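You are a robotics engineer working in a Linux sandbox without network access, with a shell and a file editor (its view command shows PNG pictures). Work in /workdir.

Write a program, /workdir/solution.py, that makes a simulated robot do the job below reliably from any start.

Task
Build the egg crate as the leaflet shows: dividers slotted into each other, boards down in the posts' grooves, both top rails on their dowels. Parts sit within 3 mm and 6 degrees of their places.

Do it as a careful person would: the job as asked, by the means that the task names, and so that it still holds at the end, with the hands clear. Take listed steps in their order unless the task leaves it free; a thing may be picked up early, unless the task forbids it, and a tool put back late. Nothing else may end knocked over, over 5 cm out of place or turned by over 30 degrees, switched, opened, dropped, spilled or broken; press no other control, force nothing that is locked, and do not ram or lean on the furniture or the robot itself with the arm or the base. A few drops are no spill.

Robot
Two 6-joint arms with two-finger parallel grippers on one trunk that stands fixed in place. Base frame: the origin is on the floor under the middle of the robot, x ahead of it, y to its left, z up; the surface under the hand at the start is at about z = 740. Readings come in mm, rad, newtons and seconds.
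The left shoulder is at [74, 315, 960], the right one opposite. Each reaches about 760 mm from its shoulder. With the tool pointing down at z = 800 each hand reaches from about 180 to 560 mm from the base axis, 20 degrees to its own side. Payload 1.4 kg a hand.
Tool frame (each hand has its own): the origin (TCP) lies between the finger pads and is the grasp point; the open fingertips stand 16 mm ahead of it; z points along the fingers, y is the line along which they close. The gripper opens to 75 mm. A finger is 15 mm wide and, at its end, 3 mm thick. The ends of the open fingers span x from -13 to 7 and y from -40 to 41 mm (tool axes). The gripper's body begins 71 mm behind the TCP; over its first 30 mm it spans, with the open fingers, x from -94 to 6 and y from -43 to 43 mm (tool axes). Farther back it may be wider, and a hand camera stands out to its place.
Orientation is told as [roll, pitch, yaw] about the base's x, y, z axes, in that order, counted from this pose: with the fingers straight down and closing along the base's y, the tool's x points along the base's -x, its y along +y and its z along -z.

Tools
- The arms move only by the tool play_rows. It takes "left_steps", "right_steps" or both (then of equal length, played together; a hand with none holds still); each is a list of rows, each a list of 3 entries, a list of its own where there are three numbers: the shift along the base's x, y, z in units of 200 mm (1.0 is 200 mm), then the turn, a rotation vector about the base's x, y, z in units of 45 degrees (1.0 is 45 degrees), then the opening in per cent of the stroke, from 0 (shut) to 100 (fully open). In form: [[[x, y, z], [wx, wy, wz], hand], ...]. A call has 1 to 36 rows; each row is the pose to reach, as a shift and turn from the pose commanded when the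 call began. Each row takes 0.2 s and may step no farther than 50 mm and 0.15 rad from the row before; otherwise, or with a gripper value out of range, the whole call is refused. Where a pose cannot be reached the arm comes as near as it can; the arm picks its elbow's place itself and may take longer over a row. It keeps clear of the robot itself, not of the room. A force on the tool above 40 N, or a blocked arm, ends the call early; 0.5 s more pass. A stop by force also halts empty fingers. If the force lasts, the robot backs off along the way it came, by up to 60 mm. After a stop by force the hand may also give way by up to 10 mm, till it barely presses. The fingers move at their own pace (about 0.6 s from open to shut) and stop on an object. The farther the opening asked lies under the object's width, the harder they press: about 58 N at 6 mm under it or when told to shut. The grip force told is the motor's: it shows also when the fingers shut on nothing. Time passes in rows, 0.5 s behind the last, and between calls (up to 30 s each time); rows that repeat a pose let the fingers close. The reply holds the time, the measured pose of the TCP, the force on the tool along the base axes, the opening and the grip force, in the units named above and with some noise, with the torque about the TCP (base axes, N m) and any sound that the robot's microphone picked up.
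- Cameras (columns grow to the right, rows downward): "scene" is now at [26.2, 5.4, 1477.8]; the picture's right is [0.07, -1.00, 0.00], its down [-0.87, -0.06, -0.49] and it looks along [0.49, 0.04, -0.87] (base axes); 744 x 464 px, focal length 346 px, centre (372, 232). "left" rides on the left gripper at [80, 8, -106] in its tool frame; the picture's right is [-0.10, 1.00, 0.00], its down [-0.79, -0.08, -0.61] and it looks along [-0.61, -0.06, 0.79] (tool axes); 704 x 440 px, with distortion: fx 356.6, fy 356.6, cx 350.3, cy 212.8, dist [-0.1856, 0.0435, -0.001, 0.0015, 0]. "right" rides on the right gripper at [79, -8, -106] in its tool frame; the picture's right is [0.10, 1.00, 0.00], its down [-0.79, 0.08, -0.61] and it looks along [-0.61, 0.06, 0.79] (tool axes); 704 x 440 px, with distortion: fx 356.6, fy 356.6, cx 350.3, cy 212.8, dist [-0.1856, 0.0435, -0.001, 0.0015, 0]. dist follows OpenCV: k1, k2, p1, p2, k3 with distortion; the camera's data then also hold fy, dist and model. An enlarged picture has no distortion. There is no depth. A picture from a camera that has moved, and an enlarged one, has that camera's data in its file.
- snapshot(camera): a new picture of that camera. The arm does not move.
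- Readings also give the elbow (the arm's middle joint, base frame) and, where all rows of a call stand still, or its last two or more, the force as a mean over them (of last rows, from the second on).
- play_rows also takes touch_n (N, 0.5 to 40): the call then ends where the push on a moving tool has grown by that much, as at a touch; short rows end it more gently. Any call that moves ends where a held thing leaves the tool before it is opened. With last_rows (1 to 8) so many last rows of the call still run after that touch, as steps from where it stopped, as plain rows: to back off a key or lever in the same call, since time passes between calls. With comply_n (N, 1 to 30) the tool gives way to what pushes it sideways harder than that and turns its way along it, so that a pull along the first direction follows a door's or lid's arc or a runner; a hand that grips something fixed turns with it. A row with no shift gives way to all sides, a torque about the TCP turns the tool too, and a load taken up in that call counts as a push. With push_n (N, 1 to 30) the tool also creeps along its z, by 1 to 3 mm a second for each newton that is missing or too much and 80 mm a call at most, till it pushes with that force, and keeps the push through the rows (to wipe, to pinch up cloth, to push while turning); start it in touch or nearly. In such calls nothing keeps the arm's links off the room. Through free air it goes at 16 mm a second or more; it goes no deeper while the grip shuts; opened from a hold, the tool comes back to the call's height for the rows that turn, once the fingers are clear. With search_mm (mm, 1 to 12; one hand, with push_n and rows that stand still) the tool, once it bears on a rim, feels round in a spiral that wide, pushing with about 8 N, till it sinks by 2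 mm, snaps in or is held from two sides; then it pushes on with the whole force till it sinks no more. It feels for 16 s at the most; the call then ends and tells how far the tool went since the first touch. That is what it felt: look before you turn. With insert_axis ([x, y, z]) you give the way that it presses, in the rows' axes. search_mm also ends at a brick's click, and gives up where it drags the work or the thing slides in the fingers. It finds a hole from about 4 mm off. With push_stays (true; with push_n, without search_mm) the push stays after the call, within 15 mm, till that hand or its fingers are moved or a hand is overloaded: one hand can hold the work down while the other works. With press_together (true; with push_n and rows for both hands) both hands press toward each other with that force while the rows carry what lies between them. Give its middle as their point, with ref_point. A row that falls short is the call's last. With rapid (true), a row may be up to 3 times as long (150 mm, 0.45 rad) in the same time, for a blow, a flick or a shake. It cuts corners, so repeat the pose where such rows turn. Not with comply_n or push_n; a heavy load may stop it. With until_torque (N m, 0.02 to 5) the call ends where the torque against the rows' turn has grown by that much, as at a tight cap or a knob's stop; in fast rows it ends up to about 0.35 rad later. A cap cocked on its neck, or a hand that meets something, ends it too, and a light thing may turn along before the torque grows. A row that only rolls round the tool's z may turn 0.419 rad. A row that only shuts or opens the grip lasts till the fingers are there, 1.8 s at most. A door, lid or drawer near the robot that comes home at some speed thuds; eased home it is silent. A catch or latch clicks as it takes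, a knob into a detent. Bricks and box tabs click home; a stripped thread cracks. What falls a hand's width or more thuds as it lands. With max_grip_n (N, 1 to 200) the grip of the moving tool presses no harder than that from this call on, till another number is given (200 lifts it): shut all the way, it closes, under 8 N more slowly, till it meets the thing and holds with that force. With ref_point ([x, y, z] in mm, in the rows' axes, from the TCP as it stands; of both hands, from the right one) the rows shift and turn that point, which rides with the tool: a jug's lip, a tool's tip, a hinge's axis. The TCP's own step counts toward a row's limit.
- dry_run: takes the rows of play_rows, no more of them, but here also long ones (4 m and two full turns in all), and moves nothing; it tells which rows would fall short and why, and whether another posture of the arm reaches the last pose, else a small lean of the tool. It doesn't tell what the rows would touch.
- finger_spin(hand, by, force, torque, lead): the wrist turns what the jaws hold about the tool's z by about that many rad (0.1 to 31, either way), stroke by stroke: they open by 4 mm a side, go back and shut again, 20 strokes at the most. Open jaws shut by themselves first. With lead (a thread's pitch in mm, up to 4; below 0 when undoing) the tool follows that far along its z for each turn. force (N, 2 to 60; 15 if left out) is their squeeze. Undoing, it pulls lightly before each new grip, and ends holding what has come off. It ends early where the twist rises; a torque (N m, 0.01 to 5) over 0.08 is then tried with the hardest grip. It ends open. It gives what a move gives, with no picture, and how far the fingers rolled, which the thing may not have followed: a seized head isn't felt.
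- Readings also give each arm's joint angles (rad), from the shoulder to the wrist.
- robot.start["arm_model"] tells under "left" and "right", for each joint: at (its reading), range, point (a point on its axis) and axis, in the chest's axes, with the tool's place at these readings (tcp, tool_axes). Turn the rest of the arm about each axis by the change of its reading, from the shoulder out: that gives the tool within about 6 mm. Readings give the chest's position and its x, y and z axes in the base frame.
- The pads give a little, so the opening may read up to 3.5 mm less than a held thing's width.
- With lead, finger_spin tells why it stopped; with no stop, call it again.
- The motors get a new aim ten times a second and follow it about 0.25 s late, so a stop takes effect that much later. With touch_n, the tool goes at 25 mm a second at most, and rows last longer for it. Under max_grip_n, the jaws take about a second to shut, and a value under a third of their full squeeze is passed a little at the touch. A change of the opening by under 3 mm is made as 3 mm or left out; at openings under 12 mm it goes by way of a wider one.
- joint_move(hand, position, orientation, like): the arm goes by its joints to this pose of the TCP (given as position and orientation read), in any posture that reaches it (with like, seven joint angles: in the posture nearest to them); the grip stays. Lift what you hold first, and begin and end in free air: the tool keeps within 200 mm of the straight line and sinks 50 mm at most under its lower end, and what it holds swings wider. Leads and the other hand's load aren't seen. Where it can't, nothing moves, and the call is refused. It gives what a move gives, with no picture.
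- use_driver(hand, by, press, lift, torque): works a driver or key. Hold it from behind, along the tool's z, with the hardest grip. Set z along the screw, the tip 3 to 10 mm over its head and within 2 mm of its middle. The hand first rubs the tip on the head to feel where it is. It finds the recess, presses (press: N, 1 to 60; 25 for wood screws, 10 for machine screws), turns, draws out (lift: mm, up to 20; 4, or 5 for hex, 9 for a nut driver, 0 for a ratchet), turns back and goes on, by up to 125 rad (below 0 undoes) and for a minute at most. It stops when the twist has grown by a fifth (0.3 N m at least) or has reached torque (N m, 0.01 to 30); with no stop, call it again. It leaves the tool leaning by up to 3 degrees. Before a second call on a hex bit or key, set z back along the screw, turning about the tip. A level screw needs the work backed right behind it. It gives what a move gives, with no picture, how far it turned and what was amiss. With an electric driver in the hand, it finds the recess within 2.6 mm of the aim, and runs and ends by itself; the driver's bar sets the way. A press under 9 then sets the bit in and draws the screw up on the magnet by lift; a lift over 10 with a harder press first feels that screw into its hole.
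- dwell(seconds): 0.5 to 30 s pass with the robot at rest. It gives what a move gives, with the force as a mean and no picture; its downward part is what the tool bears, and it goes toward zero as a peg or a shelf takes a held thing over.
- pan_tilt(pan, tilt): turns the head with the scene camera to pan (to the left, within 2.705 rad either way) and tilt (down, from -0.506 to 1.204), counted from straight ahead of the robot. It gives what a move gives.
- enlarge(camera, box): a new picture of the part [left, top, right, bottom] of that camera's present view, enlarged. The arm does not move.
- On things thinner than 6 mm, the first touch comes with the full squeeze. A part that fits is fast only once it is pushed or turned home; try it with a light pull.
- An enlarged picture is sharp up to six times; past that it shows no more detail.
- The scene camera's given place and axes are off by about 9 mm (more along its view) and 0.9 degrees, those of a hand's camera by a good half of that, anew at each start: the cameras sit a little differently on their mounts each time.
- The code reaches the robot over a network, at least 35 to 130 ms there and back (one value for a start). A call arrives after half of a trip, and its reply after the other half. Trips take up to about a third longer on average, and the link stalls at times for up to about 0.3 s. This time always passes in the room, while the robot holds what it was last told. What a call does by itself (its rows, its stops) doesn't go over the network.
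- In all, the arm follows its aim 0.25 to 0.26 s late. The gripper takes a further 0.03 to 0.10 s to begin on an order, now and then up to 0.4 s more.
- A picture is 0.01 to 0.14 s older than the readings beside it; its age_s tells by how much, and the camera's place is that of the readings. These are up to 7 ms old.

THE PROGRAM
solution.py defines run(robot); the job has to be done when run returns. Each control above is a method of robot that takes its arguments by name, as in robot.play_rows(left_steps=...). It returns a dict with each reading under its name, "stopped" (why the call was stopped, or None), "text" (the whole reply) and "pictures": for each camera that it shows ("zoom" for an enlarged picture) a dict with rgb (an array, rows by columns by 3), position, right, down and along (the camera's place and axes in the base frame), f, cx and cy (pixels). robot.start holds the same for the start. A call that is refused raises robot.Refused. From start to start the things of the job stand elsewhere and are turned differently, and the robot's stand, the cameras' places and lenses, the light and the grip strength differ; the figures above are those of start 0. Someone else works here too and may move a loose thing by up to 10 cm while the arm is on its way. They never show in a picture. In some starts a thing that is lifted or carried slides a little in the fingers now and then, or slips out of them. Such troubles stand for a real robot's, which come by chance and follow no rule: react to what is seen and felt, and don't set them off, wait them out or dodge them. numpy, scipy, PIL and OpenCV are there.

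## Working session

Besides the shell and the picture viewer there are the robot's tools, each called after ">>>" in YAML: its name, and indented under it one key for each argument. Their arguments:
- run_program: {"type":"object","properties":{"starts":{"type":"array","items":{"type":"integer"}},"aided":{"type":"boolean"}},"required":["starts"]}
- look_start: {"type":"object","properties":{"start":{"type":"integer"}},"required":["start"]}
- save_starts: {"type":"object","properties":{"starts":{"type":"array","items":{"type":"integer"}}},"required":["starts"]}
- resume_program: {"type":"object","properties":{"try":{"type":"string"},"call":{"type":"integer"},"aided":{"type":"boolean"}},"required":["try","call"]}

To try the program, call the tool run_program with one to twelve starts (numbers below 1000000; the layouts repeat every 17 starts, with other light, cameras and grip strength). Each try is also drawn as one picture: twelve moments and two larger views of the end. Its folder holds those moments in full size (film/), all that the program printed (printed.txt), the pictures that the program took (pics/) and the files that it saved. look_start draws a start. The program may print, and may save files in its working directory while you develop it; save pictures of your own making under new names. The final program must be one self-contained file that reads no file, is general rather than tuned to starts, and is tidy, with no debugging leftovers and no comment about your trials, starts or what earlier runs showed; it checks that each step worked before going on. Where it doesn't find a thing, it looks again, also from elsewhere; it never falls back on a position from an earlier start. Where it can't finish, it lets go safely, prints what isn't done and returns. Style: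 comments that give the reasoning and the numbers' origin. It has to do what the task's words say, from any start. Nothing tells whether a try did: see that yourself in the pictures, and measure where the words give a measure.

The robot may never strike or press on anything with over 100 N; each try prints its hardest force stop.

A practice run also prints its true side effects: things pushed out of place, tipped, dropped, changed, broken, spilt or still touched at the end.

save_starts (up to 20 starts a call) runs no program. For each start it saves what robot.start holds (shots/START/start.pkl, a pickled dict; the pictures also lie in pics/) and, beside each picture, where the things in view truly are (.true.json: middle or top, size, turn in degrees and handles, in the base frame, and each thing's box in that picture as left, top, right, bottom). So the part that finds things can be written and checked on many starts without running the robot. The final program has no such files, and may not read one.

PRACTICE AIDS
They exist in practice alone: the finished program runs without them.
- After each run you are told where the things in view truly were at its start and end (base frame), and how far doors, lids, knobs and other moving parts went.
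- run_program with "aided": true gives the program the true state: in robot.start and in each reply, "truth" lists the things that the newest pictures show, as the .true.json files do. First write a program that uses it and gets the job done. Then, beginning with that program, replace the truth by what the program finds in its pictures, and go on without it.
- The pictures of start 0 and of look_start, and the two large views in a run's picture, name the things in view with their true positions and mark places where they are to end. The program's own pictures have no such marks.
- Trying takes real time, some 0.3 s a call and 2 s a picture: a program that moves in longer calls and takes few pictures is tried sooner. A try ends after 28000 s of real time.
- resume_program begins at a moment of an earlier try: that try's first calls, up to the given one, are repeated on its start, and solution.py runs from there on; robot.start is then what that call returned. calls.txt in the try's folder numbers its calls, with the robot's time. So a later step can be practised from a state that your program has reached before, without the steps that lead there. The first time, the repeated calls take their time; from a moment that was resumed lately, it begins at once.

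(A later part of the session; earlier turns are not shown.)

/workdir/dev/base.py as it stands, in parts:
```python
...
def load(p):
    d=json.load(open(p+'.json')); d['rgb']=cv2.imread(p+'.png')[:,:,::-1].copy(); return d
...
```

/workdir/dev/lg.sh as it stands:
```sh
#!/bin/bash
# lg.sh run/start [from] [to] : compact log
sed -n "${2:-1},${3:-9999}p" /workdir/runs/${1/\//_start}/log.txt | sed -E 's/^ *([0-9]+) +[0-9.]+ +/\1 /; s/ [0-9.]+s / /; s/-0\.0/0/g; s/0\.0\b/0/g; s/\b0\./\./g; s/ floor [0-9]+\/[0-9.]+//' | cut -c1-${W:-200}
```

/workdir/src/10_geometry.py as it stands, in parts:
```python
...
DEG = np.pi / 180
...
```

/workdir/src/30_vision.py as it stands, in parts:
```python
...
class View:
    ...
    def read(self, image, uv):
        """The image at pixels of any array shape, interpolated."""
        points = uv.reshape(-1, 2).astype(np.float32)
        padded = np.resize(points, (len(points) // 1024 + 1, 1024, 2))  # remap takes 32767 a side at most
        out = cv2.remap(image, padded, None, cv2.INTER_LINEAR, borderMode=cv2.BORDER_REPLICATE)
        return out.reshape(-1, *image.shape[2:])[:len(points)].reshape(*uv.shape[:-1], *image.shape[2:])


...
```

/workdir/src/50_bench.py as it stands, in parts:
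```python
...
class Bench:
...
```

View /workdir/dev/b.png

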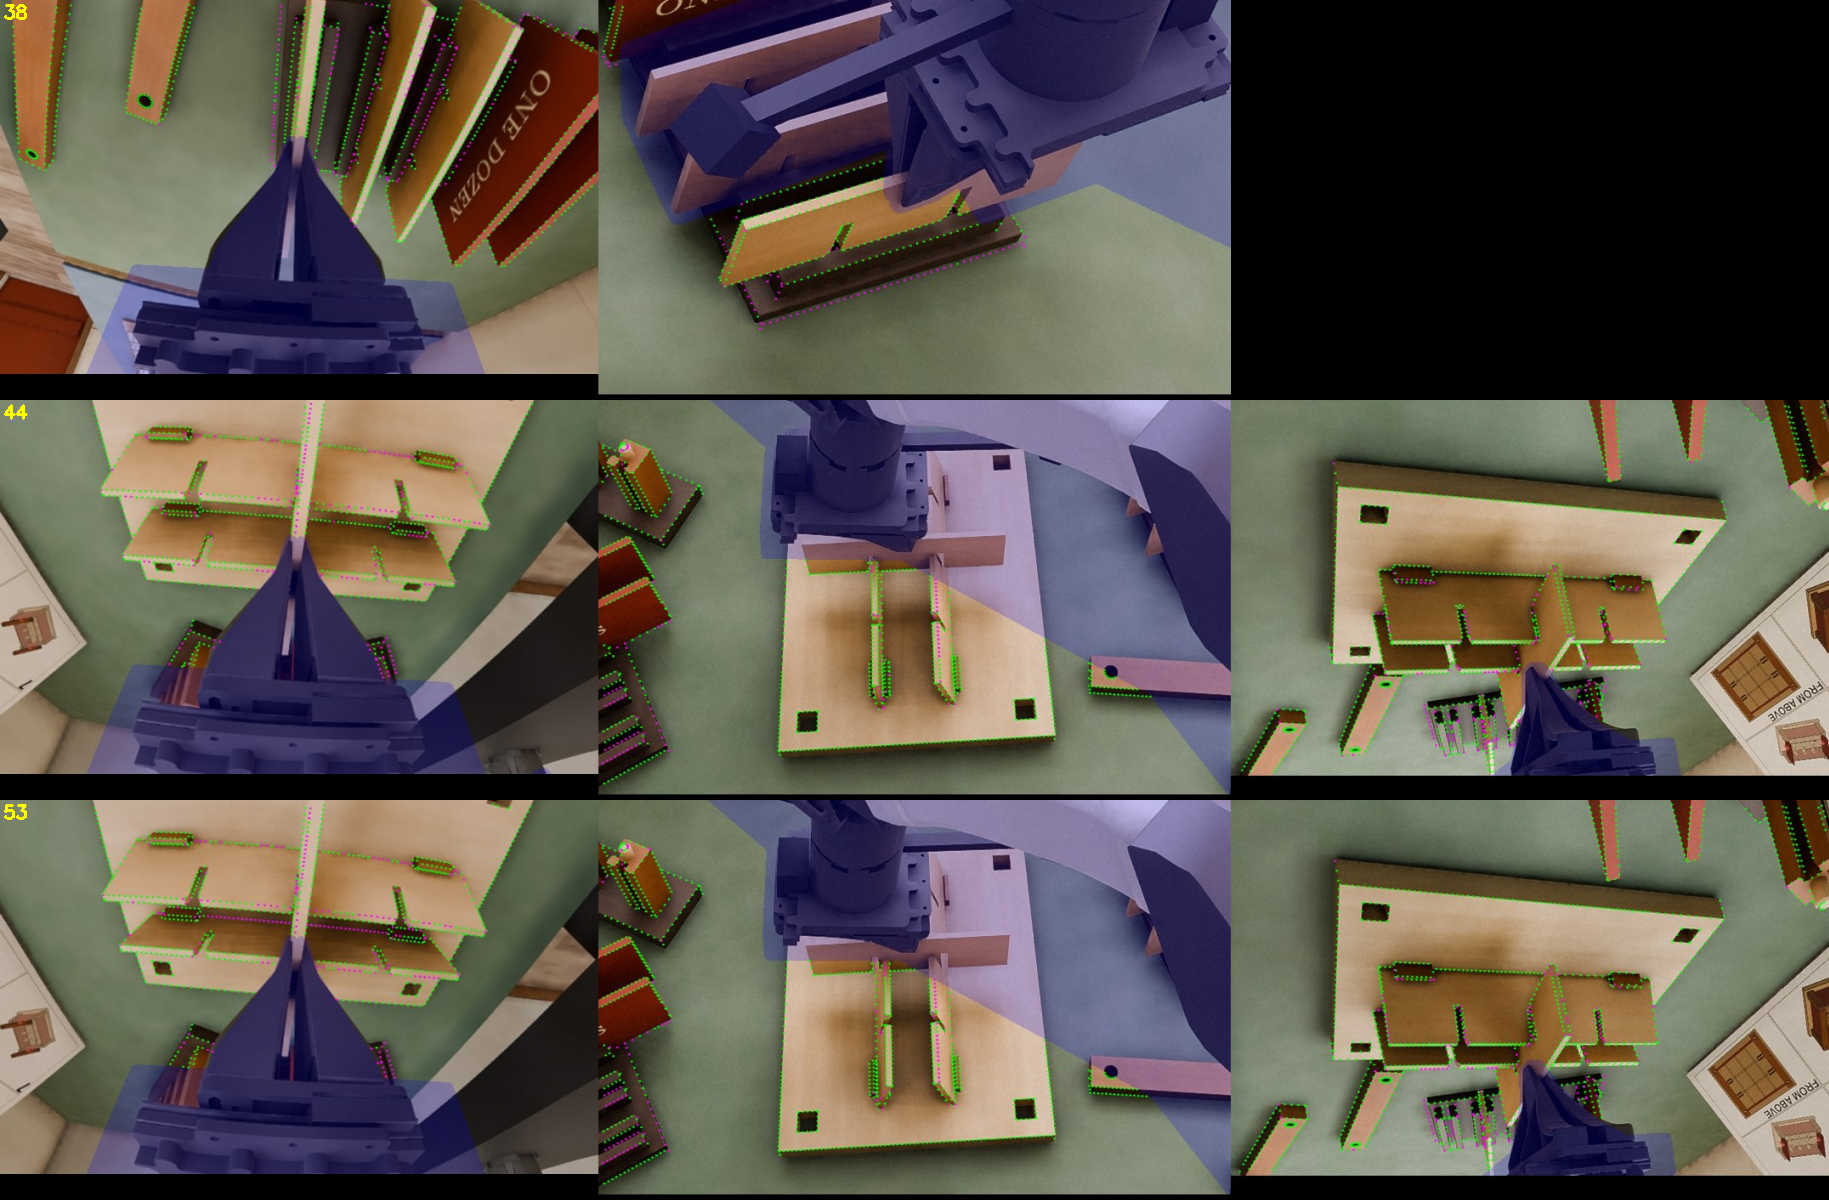

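View /workdir/dev/a.png

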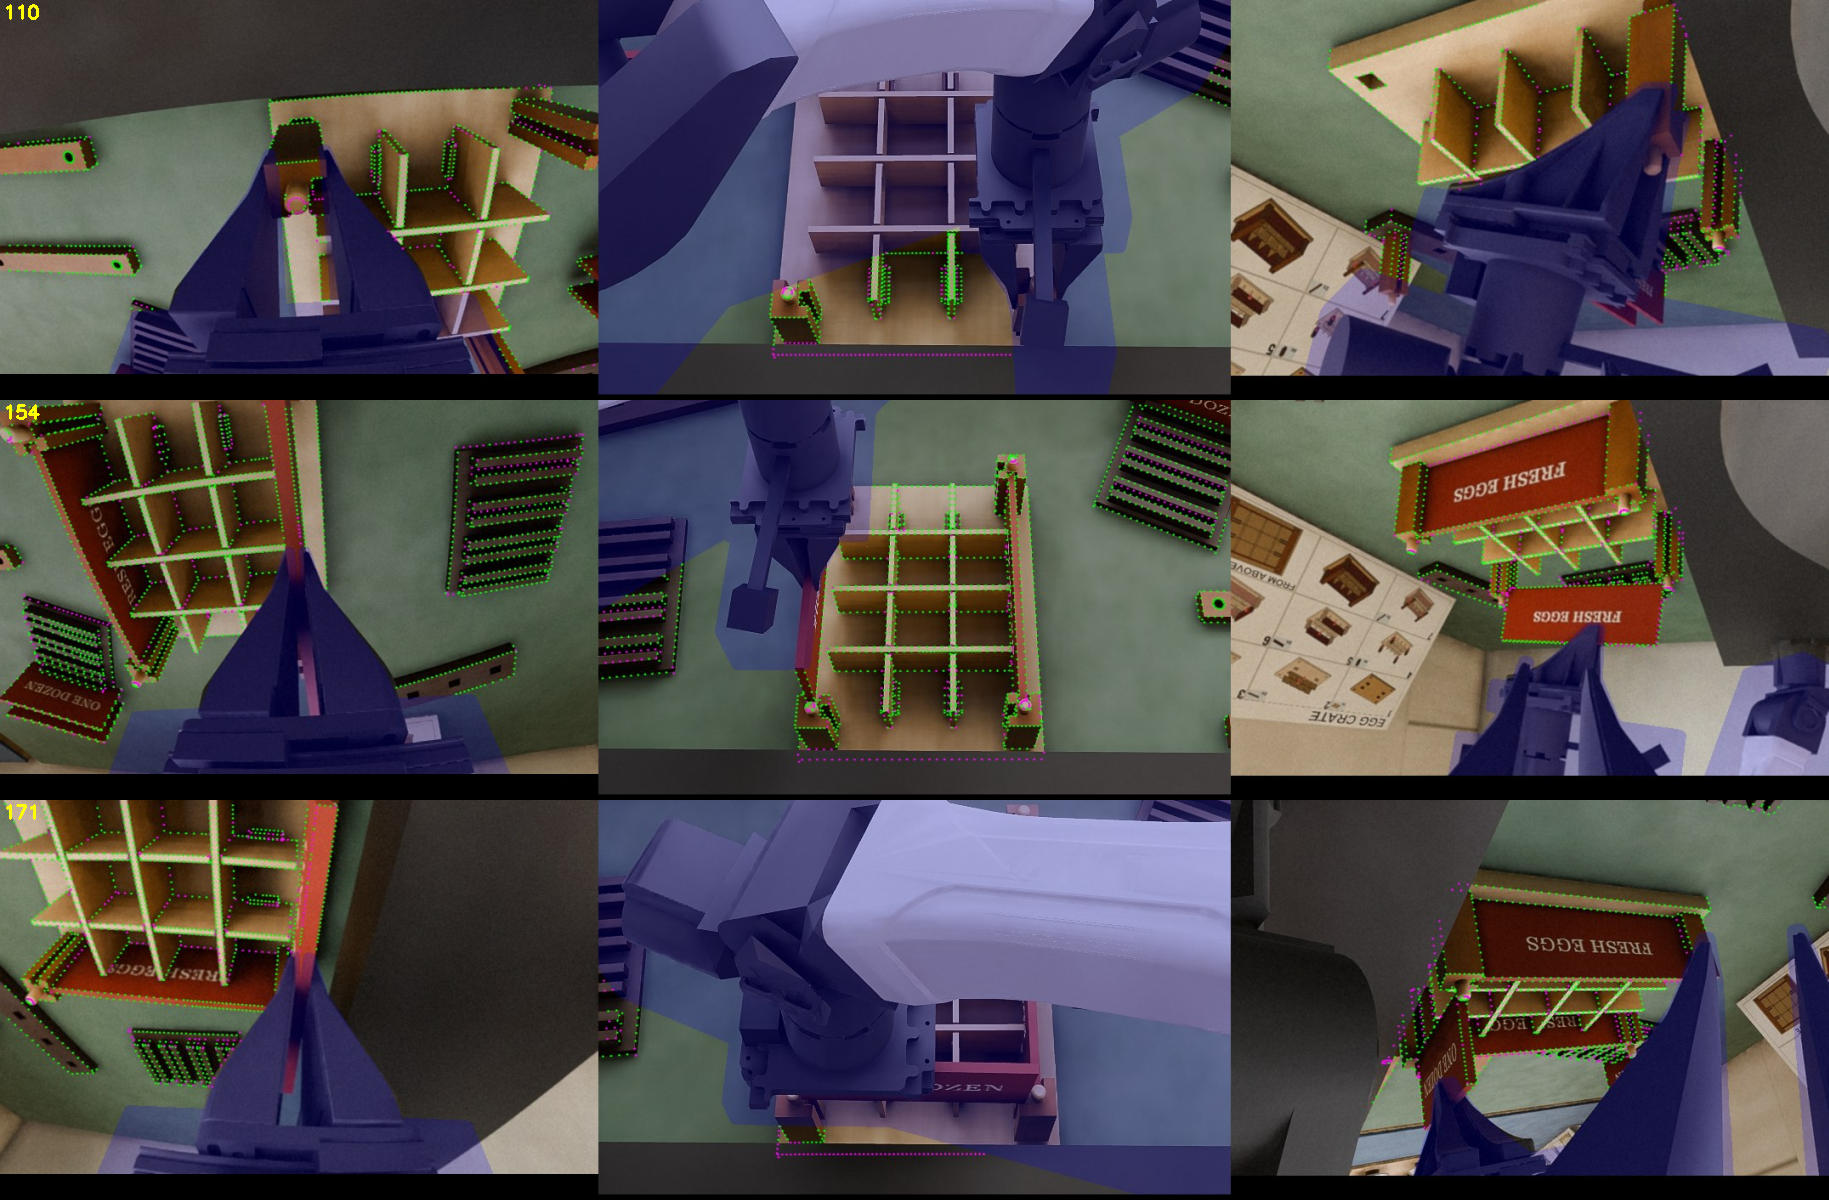

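```bash
cd /workdir && dev/lg.sh 017/15 | awk '$1>=700 && $1<=900' | grep -v "look#" | head -30; grep -c . runs/017_start15/log.txt; grep "errors" runs/017_*/log.txt; grep -o "look#[0-9]* [0-9.]*s" runs/017_start15/log.txt | awk '{s+=$2} END {print s/NR}'
```

```text
700 watch right
700 pick side board
700 grip left side board 
707 settle [-.9 -.2 .9 .3 .3 .3] 0 pulses -> .39 [-.9 -.2 .9 .3 .3 .3]
710 settle [-.1 -.1 1.6 .2 .2 .1] 0 pulses -> .65 [-.1 -.1 1.6 .2 .2 .1]
714 settle [.1 .1 1.8 .1 .1 .1] 2 pulses -> .54 [0 .1 .6 .1 0 .1]
715 gripped 5.0 cost .3 q [-.8 23.7 27.1 41.4 .2 77.9]
719 insert side board [0 79.0]
722 pass_gate left side board  
738 settle [-1.8 .4 -1.6 .1 .1 -.1] 12 pulses -> 1.34 [-1.1 -.2 -.7 .2 .5 0]
753 settle [-1.6 .4 -1.0 .2 .5 0] 12 pulses -> 1.33 [-1.0 0 -1.0 .4 .6 -.1]
768 settle [-1.3 .1 -.9 .5 .7 -.2] 12 pulses -> 1.60 [-1.2 .3 -.7 .5 .7 -.1]
783 settle [-1.3 .4 -.8 .5 .7 -.1] 12 pulses -> 1.38 [-1.1 .3 -.7 .6 .8 -.2]
798 settle [-1.2 .3 -.8 .7 1.0 -.3] 12 pulses -> 1.79 [-1.3 .1 -1.1 .8 1.0 -.4]
799 swing [14.1] [.5 19.9 -.8 1.6 -.5 .8]
799 lowered [3.8 -3.0] -> [-2.0 1.3 .3 -.1 2.0 .5]
802 pass_gate left side board  
817 settle [2.6 1.3 -1.3 -.4 2.4 -.3] 12 pulses -> 2.40 [-1.9 0 -1.8 .1 1.1 -.3]
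832 settle [-.7 .6 -2.2 .1 .9 -.7] 12 pulses -> 1.65 [-1.2 .2 -1.0 .2 .9 -.3]
847 settle [-.9 .3 -.8 .3 1.2 -.4] 12 pulses -> 2.03 [-1.2 .1 -1.4 .4 1.0 -.3]
862 settle [-1.0 .4 -1.5 .4 1.0 -.5] 12 pulses -> 2.08 [-1.4 .3 -1.3 .5 1.1 -.3]
877 settle [-1.3 .2 -1.5 .6 1.0 -.4] 12 pulses -> 2.10 [-1.4 .3 -1.5 .6 1.0 -.2]
878 swing [14.5] [.1 20.6 .5 .4 -.2 -.1]
878 lowered [3.3 -3.9] -> [-2.5 1.7 -.4 .1 2.1 .3]
885 lowered [66.5 50] -> [.4 .2 1.6 .1 .3 0]
889 let_go left
897 watch left
414
runs/017_start15/log.txt:  25   54.7  left errors [-0.8 -0.3 -0.5 -0.8 0.3 4.8 0.0 0.0 -0.0 0.5 -0.0 0.0] [2.2 -2.4 -1.0 -0.1 0.1 -0.1] [0.0 -0.1 0.2 -0.3 -0.3 0.5]
runs/017_start15/log.txt:  25   54.7  right errors [-1.5 0.5 0.1 0.7 2.2 2.7 0.0 0.0 0.0 0.4 0.0 -0.0] [3.7 -0.7 2.5 -0.2 -0.2 -0.1] [0.1 -0.7 -0.4 0.1 -0.5 0.4]
runs/017_start7/log.txt:  25   51.8  left errors [1.2 -1.1 -1.1 -2.9 0.7 -1.4 0.0 0.0 -0.0 0.5 -0.0 -0.0] [-39.6 -9.1 -4.3 0.3 0.2 0.1] [1.4 0.5 0.2 0.1 -0.4 -0.2]
runs/017_start7/log.txt:  25   51.8  right errors [-0.0 0.5 -0.5 -1.2 1.6 2.0 0.0 -0.0 -0.0 0.4 -0.0 0.0] [-17.5 -2.7 -0.1 -0.1 -0.1 -0.0] [0.2 -1.6 -0.3 0.3 0.3 0.3]
0.618713
```

```bash
cd /workdir && cat > /tmp/t.py <<'E'
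exec(open('dev/base.py').read())
class R: pass
for i in range(17):
    r=R(); r.start=s=pickle.load(open(f'shots/{i}/start.pkl','rb')); b=Bench(r)
    print(i,s['chest position'],[ (np.round(s['arm_model'][a.name]['point'][0]).tolist(), ((np.abs(a.q)-np.abs(np.array(s[a.name+'_joint angles'])[[0,1,3,4,5,6]]))/DEG).round(1)[[0,1]].tolist()) for a in b.arms])
E
python3 /tmp/t.py | head -9; dev/lg.sh 017/7 1 14
```

```text
0 [0.0, 0.0, 960.0] [([60.0, 300.0, -41.0], [-0.1, -0.1]), ([60.0, -300.0, -41.0], [0.0, 0.0])]
1 [-0.1, -0.1, 960.0] [([60.0, 300.0, -41.0], [0.0, -0.0]), ([60.0, -300.0, -41.0], [0.1, 0.1])]
2 [-0.1, -0.0, 960.1] [([60.0, 300.0, -41.0], [-0.0, 0.0]), ([60.0, -300.0, -41.0], [0.1, -0.0])]
3 [0.0, 0.2, 960.0] [([60.0, 300.0, -41.0], [-0.0, -0.0]), ([60.0, -300.0, -41.0], [-0.0, -0.1])]
4 [-0.1, 0.1, 960.0] [([60.0, 300.0, -41.0], [0.0, -0.1]), ([60.0, -300.0, -41.0], [-0.1, 0.1])]
5 [0.1, 0.0, 960.2] [([60.0, 300.0, -41.0], [0.0, -0.0]), ([60.0, -300.0, -41.0], [-0.0, -0.1])]
6 [-0.2, 0.1, 960.0] [([60.0, 300.0, -41.0], [-0.0, 0.1]), ([60.0, -300.0, -41.0], [0.0, 0.0])]
7 [0.0, 0.1, 960.1] [([60.0, 300.0, -41.0], [0.0, 0.1]), ([60.0, -300.0, -41.0], [0.0, -0.1])]
8 [0.0, 0.0, 959.9] [([60.0, 300.0, -41.0], [-0.0, 0.0]), ([60.0, -300.0, -41.0], [-0.0, -0.0])]
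0 prepare
4 find_kit
11 kit [('floor', '[356.9 36.5 3.1]', '.92'), ('short stand', '[267.3 300.7 -60]', '.79'), ('long stand', '[442.7 -210.1 -72.6]', '.81'), ('post block', '[468.2 334.0 -114.5]', '.86'), ('top rail', '[
13 fingers .9 [4.4 -.7 11.5 0 0 .1]
13 look#1 1110/.84 hand[17.5 -15.3 -.6 -.6 -5.1 -2.9]
15 look#2 1046/.88 hand[7.0 -.1 3.6 .2 .7 0]
17 look#3 757/.84 hand[1.5 1.3 1.9 -.4 -.1 .1]
17 park left
20 fingers .9 [.9 1.8 -2.9 0 0 0]
20 look#4 1030/.84 hand[9.9 7.5 -.8 -1.1 -1.0 2.4]
22 look#5 655/.86 hand[.1 -4.2 .4 1.1 0 -.1]
24 look#6 745/.79 hand[1.6 -.5 .6 -.1 -.3 0]
24 park right
25 left errors [1.2 -1.1 -1.1 -2.9 .7 -1.4 0 0 0 .5 0 0] [-39.6 -9.1 -4.3 .3 .2 .1] [1.4 .5 .2 .1 -.4 -.2]
```

```bash
cd /workdir && ls && wc -l src/*.py dev/*.py dev/*.sh && cat src/10_geometry.py src/20_parts.py
```

```text
__pycache__
dev
pics
runs
shots
solution.py
src
start0
   168 src/10_geometry.py
   130 src/20_parts.py
   290 src/30_vision.py
   132 src/35_finding.py
   157 src/40_kinematics.py
   200 src/45_arm.py
   192 src/50_bench.py
   313 src/60_plan.py
   260 src/70_job.py
    28 dev/base.py
    11 dev/crop.py
    29 dev/e1.py
    23 dev/e10.py
    29 dev/e2.py
    32 dev/e3.py
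    26 dev/e4.py
    40 dev/e5.py
    35 dev/e6.py
    33 dev/e7.py
    38 dev/e8.py
    29 dev/e9.py
    12 dev/ed.py
    28 dev/ev.py
    77 dev/hook.py
    36 dev/kin0.py
    11 dev/lay.py
     9 dev/mont.py
    14 dev/montage.py
    61 dev/shapes0.py
     9 dev/st.py
    11 dev/t1.py
    11 dev/t10.py
    30 dev/t11.py
    22 dev/t12.py
    29 dev/t13.py
    20 dev/t14.py
    16 dev/t15.py
    21 dev/t16.py
    53 dev/t17.py
    20 dev/t18.py
    21 dev/t2.py
    33 dev/t3.py
    55 dev/t4.py
    18 dev/t5.py
    27 dev/t6.py
    20 dev/t7.py
    14 dev/t8.py
    21 dev/t9.py
     6 dev/build.sh
     3 dev/lg.sh
  2903 total
from functools import cache
from itertools import permutations

import cv2
import numpy as np
from scipy.linalg import block_diag
from scipy.spatial.transform import Rotation

# ----------------------------------------------------------------------------
# Poses: 4 x 4 matrices, millimetres and radians
# ----------------------------------------------------------------------------
DEG = np.pi / 180
EX, EY, EZ = np.eye(3)


def unit(v):
    v = np.asarray(v, float)
    return v / np.maximum(np.linalg.norm(v, axis=-1, keepdims=True), 1e-12)


def rot(vector):
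    return cv2.Rodrigues(np.asarray(vector, float))[0]


def rotvec(R):
    return Rotation.from_matrix(R).as_rotvec()


def pose(p=(0, 0, 0), R=None):
    T = np.eye(4)
    T[:3, 3] = p
    if R is not None:
        T[:3, :3] = R
    return T


def flat(x, y, z, yaw=0.0):
    return pose((x, y, z), rot((0, 0, yaw)))


def yaw_of(T):
    return np.arctan2(T[1, 0], T[0, 0])


def wrap(angle, period=2 * np.pi):
    return (angle + period / 2) % period - period / 2


def inv(T):
    return pose(-T[:3, :3].T @ T[:3, 3], T[:3, :3].T)


def apply(T, points):
    return np.asarray(points, float) @ T[:3, :3].T + T[:3, 3]


def shifted(T, by):
    """Poses of any array shape, shifted in their parent's axes."""
    return T + pose(by, np.zeros((3, 3))) * [[1], [1], [1], [0]]


def nudge(T, twist):
    """T moved by (shift, turn), both in its own axes."""
    return T @ pose(twist[:3], rot(twist[3:]))


def twist_between(A, B):
    """The nudge that takes A to B."""
    D = inv(A) @ B
    return np.r_[D[:3, 3], rotvec(D[:3, :3])]


def blend(A, B, share):
    return nudge(A, share * twist_between(A, B))


def spread(shift, turn_deg):
    """Six figures of a pose, from mm along and degrees about its three axes."""
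    return np.r_[np.ones(3) * shift, np.ones(3) * np.asarray(turn_deg) * DEG]


def doubt(shift, turn_deg, about=np.eye(4)):
    """The covariance of a pose, from its standard deviations in a frame that rides on it."""
    p, R = about[:3, 3], about[:3, :3]
    carry = np.block([[R, np.cross(p, R.T).T], [np.zeros((3, 3)), R]])
    return carry @ np.diag(spread(shift, turn_deg) ** 2) @ carry.T


def sliding(shift, turn_deg):
    """The covariance of a thing that can only slide and turn on the table."""
    return doubt((shift, shift, 0.01), (0.001, 0.001, turn_deg))


# ----------------------------------------------------------------------------
# Shapes: edges for the cameras, boxes for hiding and for collisions
# ----------------------------------------------------------------------------
class Shape:
    """Each edge is (start, end, normal of one face, normal of the other, round)."""

    def __init__(self):
        self.edges, self.boxes = [], np.zeros((0, 2, 3))
        self._samples = None

    def solid(self, lo, hi):
        self.boxes = np.concatenate([self.boxes, [[np.minimum(lo, hi), np.maximum(lo, hi)]]])
        return self

    def prism(self, outline, axis, lo, hi, hole=False, smooth=False, rims=(0, 1), sides=True):
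        """An outline (in the two other axes, in their order) drawn out along an axis."""
        pts = np.insert(np.asarray(outline, float), axis, 0, axis=1)
        up, nxt = np.eye(3)[axis], np.roll(pts, -1, axis=0)
        sense = np.sign(np.cross(pts, nxt).sum(0) @ up) * (-1 if hole else 1)
        normals = unit(np.cross(nxt - pts, up)) * sense
        for a, b, n, before in zip(pts, nxt, normals, np.roll(normals, 1, axis=0)):
            for end in rims:
                lift = up * (lo, hi)[end]
                self.edges.append((a + lift, b + lift, n, up * (2 * end - 1), False))
            if sides:
                self.edges.append((a + up * lo, a + up * hi, n, before, smooth))
        return self

    def block(self, lo, hi, **options):
        outline = [(lo[0], lo[1]), (hi[0], lo[1]), (hi[0], hi[1]), (lo[0], hi[1])]
        return self.prism(outline, 2, lo[2], hi[2], **options).solid(lo, hi)

    @property
    def samples(self):
        """Points about 1.5 mm apart: place, direction, two normals, round, rank on the edge."""
        if self._samples is None:
            rows = []
            for a, b, n1, n2, smooth in self.edges:
                length = np.linalg.norm(b - a)
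                count = max(1, int(length / 1.5))
                for i in range(count):
                    place = a + (b - a) * (i + 0.5) / count
                    rows.append(np.r_[place, (b - a) / length, n1, n2, smooth, i - count // 2])
            self._samples = np.array(rows).reshape(-1, 14)
        return self._samples


def circle(x, y, radius, corners=16):
    angle = np.arange(corners) * 2 * np.pi / corners
    return np.c_[x + radius * np.cos(angle), y + radius * np.sin(angle)]


def square(x, y, half):
    return np.array([(-1, -1), (1, -1), (1, 1), (-1, 1)]) * half + (x, y)


class Frame:
    """A pose, in the room or on a parent frame, and the shape that rides on it."""

    def __init__(self, local, shape=None, parent=None, name=""):
        self.local, self.shape, self.parent, self.name = local, shape, parent, name

    @property
    def world(self):
        return self.local if self.parent is None else self.parent.world @ self.local

    def rides_on(self, other):
        return self is other or (self.parent is not None and self.parent.rides_on(other))

    def attach(self, parent):
        world = self.world
        self.parent = parent
        self.local = world if parent is None else inv(parent.world) @ world


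# ----------------------------------------------------------------------------
# The kit. All sizes were measured in enlarged pictures; the order and the places are the leaflet's.
# Boards, dividers and rails have their origin in the middle of the lower edge, x along, z up.
# ----------------------------------------------------------------------------
TABLE = 740.0
FLOOR_TOP = TABLE + 18
POST_X, POST_Y, POST_HEIGHT, TENON, DOWEL = 105.0, 79.0, 70.0, 14.0, 13.0
CLIP_X, CLIP_Y, CLIP_HEIGHT = 78.0, 26.0, 10.0
SLOT_X, SLOT_DEPTH, DIVIDER_HEIGHT, BOARD_HEIGHT = 52.0, 26.0, 50.0, 68.0
SIGNS = [(1, 1), (-1, 1), (-1, -1), (1, -1)]


def floor_shape():
    """Origin in the middle of the top face; four sockets and four pairs of chamfered clips."""
    shape = Shape().block((-125, -99, -18), (125, 99, 0), rims=(1,))
    cheek = np.array([(2.4, 0), (7, 0), (7, CLIP_HEIGHT), (3.9, CLIP_HEIGHT), (2.4, 7)])
    for a, b in SIGNS:
        shape.prism(square(a * POST_X, b * POST_Y, 7.4), 2, -15, 0, hole=True, rims=(1,), sides=False)
        x, y = a * CLIP_X, b * CLIP_Y
        for c in (-1, 1):
            shape.prism(cheek * (c, 1) + (y, 0), 0, x - 12, x + 12)
            shape.solid((x - 12, y + c * 2.4, 0), (x + 12, y + c * 7, 7))
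            shape.solid((x - 12, y + c * 3.9, 0), (x + 12, y + c * 7, CLIP_HEIGHT))
    return shape


def divider_shape(half, slots, open_up):
    """The slots are 4.8 wide, with mouths chamfered by 1.5 over 3.5."""
    def level(below_mouth):
        return DIVIDER_HEIGHT - below_mouth if open_up else below_mouth

    notch = [(-3.9, 0), (-2.4, 3.5), (-2.4, SLOT_DEPTH), (2.4, SLOT_DEPTH), (2.4, 3.5), (3.9, 0)]
    outline = [(half, DIVIDER_HEIGHT), (-half, DIVIDER_HEIGHT), (-half, 0)]
    outline += [(x + dx, depth) for x in slots for dx, depth in notch] + [(half, 0)]
    shape = Shape().prism([(x, level(depth)) for x, depth in outline], 1, -2, 2)
    shape.solid((-half, -2, level(DIVIDER_HEIGHT)), (half, 2, level(SLOT_DEPTH)))
    teeth = [-half] + [x + dx for x in slots for dx in (-2.4, 2.4)] + [half]
    for a, b in zip(teeth[::2], teeth[1::2]):
        shape.solid((a, -2, 0), (b, 2, DIVIDER_HEIGHT))
    return shape


def post_shape():
    """Origin in the middle of the shoulder; the grooves, 6 deep, are in the +x and +y faces."""
    def section(g):
        return [(-12, -12), (12, -12), (12, -g), (6, -g), (6, g), (12, g),
                (12, 12), (g, 12), (g, 6), (-g, 6), (-g, 12), (-12, 12)]

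    top = POST_HEIGHT
    shape = Shape().prism(section(3.4), 2, 0, top - 3, rims=(0,))
    shape.prism(section(4.6), 2, 0, top, rims=(1,), sides=False)
    for lo, hi in [((-12, -12), (6, 6)), ((-12, -12), (12, -3.4)), ((-12, -12), (-3.4, 12)), ((3.4, 3.4), (12, 12))]:
        shape.solid((*lo, 0), (*hi, top))
    shape.prism(circle(0, 0, 4.5, 24), 2, top, top + DOWEL - 1.4, smooth=True, rims=())
    shape.prism(circle(0, 0, 3.1), 2, top, top + DOWEL, rims=(1,), sides=False)
    shape.solid((-3.6, -3.6, top), (3.6, 3.6, top + DOWEL - 1))
    shape.prism(square(0, 0, 7), 2, 3 - TENON, 0, rims=())
    return shape.solid((-7, -7, -TENON), (7, 7, 0))


def rail_shape():
    shape = Shape().block((-94, -12, 0), (94, 12, 14))
    for y in (-POST_Y, POST_Y):
        shape.prism(circle(y, 0, 4.9), 2, 0, 14, hole=True, sides=False)
    return shape


class Kind:
    """A kind of part: its shape, its colour, its main box and its places on the floor."""

    def __init__(self, name, shape, colour, length, thickness, height, places):
        self.name, self.shape, self.colour, self.places = name, shape, colour, places
        self.half, self.thickness, self.height = length / 2, thickness, height
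        self.stock = []


def board_shape(length):
    return Shape().block((-length / 2, -3, 0), (length / 2, 3, BOARD_HEIGHT))


QUARTER = np.pi / 2
FLOOR = Kind("floor", floor_shape(), "pale", 250, 198, 0, [])
LONG = Kind("long divider", divider_shape(100, (-SLOT_X, 0, SLOT_X), True), "wood", 200, 4, DIVIDER_HEIGHT,
            [flat(0, y, 0) for y in (-CLIP_Y, CLIP_Y)])
CROSS = Kind("cross divider", divider_shape(74, (-CLIP_Y, CLIP_Y), False), "wood", 148, 4, DIVIDER_HEIGHT,
             [flat(x, 0, 0, QUARTER) for x in (0, -SLOT_X, SLOT_X)])
# Each post turns its grooves towards its two neighbours.
POST = Kind("post", post_shape(), "brown", 24, 24, POST_HEIGHT,
            [flat(a * POST_X, b * POST_Y, 0, (i + 2) * QUARTER) for i, (a, b) in enumerate(SIGNS)])
SIDE = Kind("side board", board_shape(197), "red", 197, 6, BOARD_HEIGHT, [flat(0, y, 0) for y in (-POST_Y, POST_Y)])
END = Kind("end board", board_shape(145), "red", 145, 6, BOARD_HEIGHT,
           [flat(x, 0, 0, QUARTER) for x in (-POST_X, POST_X)])
RAIL = Kind("top rail", rail_shape(), "orange", 188, 24, 14,
            [flat(x, 0, POST_HEIGHT, QUARTER) for x in (-POST_X, POST_X)])
LEAFLET = [LONG, CROSS, POST, SIDE, END, RAIL]


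class Thing(Frame):
    """A part or a rack. A part rides on its rack, on the hand that holds it or on the floor."""

    def __init__(self, kind, local, parent=None):
        super().__init__(local, kind.shape, parent, kind.name)
        self.kind, self.place = kind, None
        self.doubt = self.wander = sliding(1.5, 0.5)  # now, and what comes on top by the next look


class Rack:
    """A kind of rack: its shape and what stands in it, as (kind, pose in the rack)."""

    def __init__(self, name, shape, stock):
        self.name, self.shape, self.stock, self.colour = name, shape, stock, None


def stand(name, kinds):
    """A plate of 8 with a pair of ribs every 38, which leaves a board 0.7 of play a side."""
    half = 19 * len(kinds)
    shape, stock = Shape().block((-60, -half, 0), (60, half, 8), rims=(1,)), []
    for i, kind in enumerate(kinds):
        y, gap = 38 * i + 19 - half, kind.thickness / 2 + 0.7
        for side in (-1, 1):
            near, far = sorted((y + side * gap, y + side * (gap + 8)))
            shape.block((-50, near, 8), (50, far, 22), rims=(1,))
        stock.append((kind, flat(0, y, 8)))
    return Rack(name, shape, stock)


RACKS = [stand("short stand", [LONG, LONG, SIDE, SIDE]),
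         stand("long stand", [CROSS, CROSS, CROSS, END, END]),
         Rack("post block", Shape().block((-115, -28, 0), (115, 28, 16), rims=(1,)),
              [(POST, flat(58 * i - 87, 0, 16, -QUARTER * (1 + i % 2))) for i in range(4)])]
```

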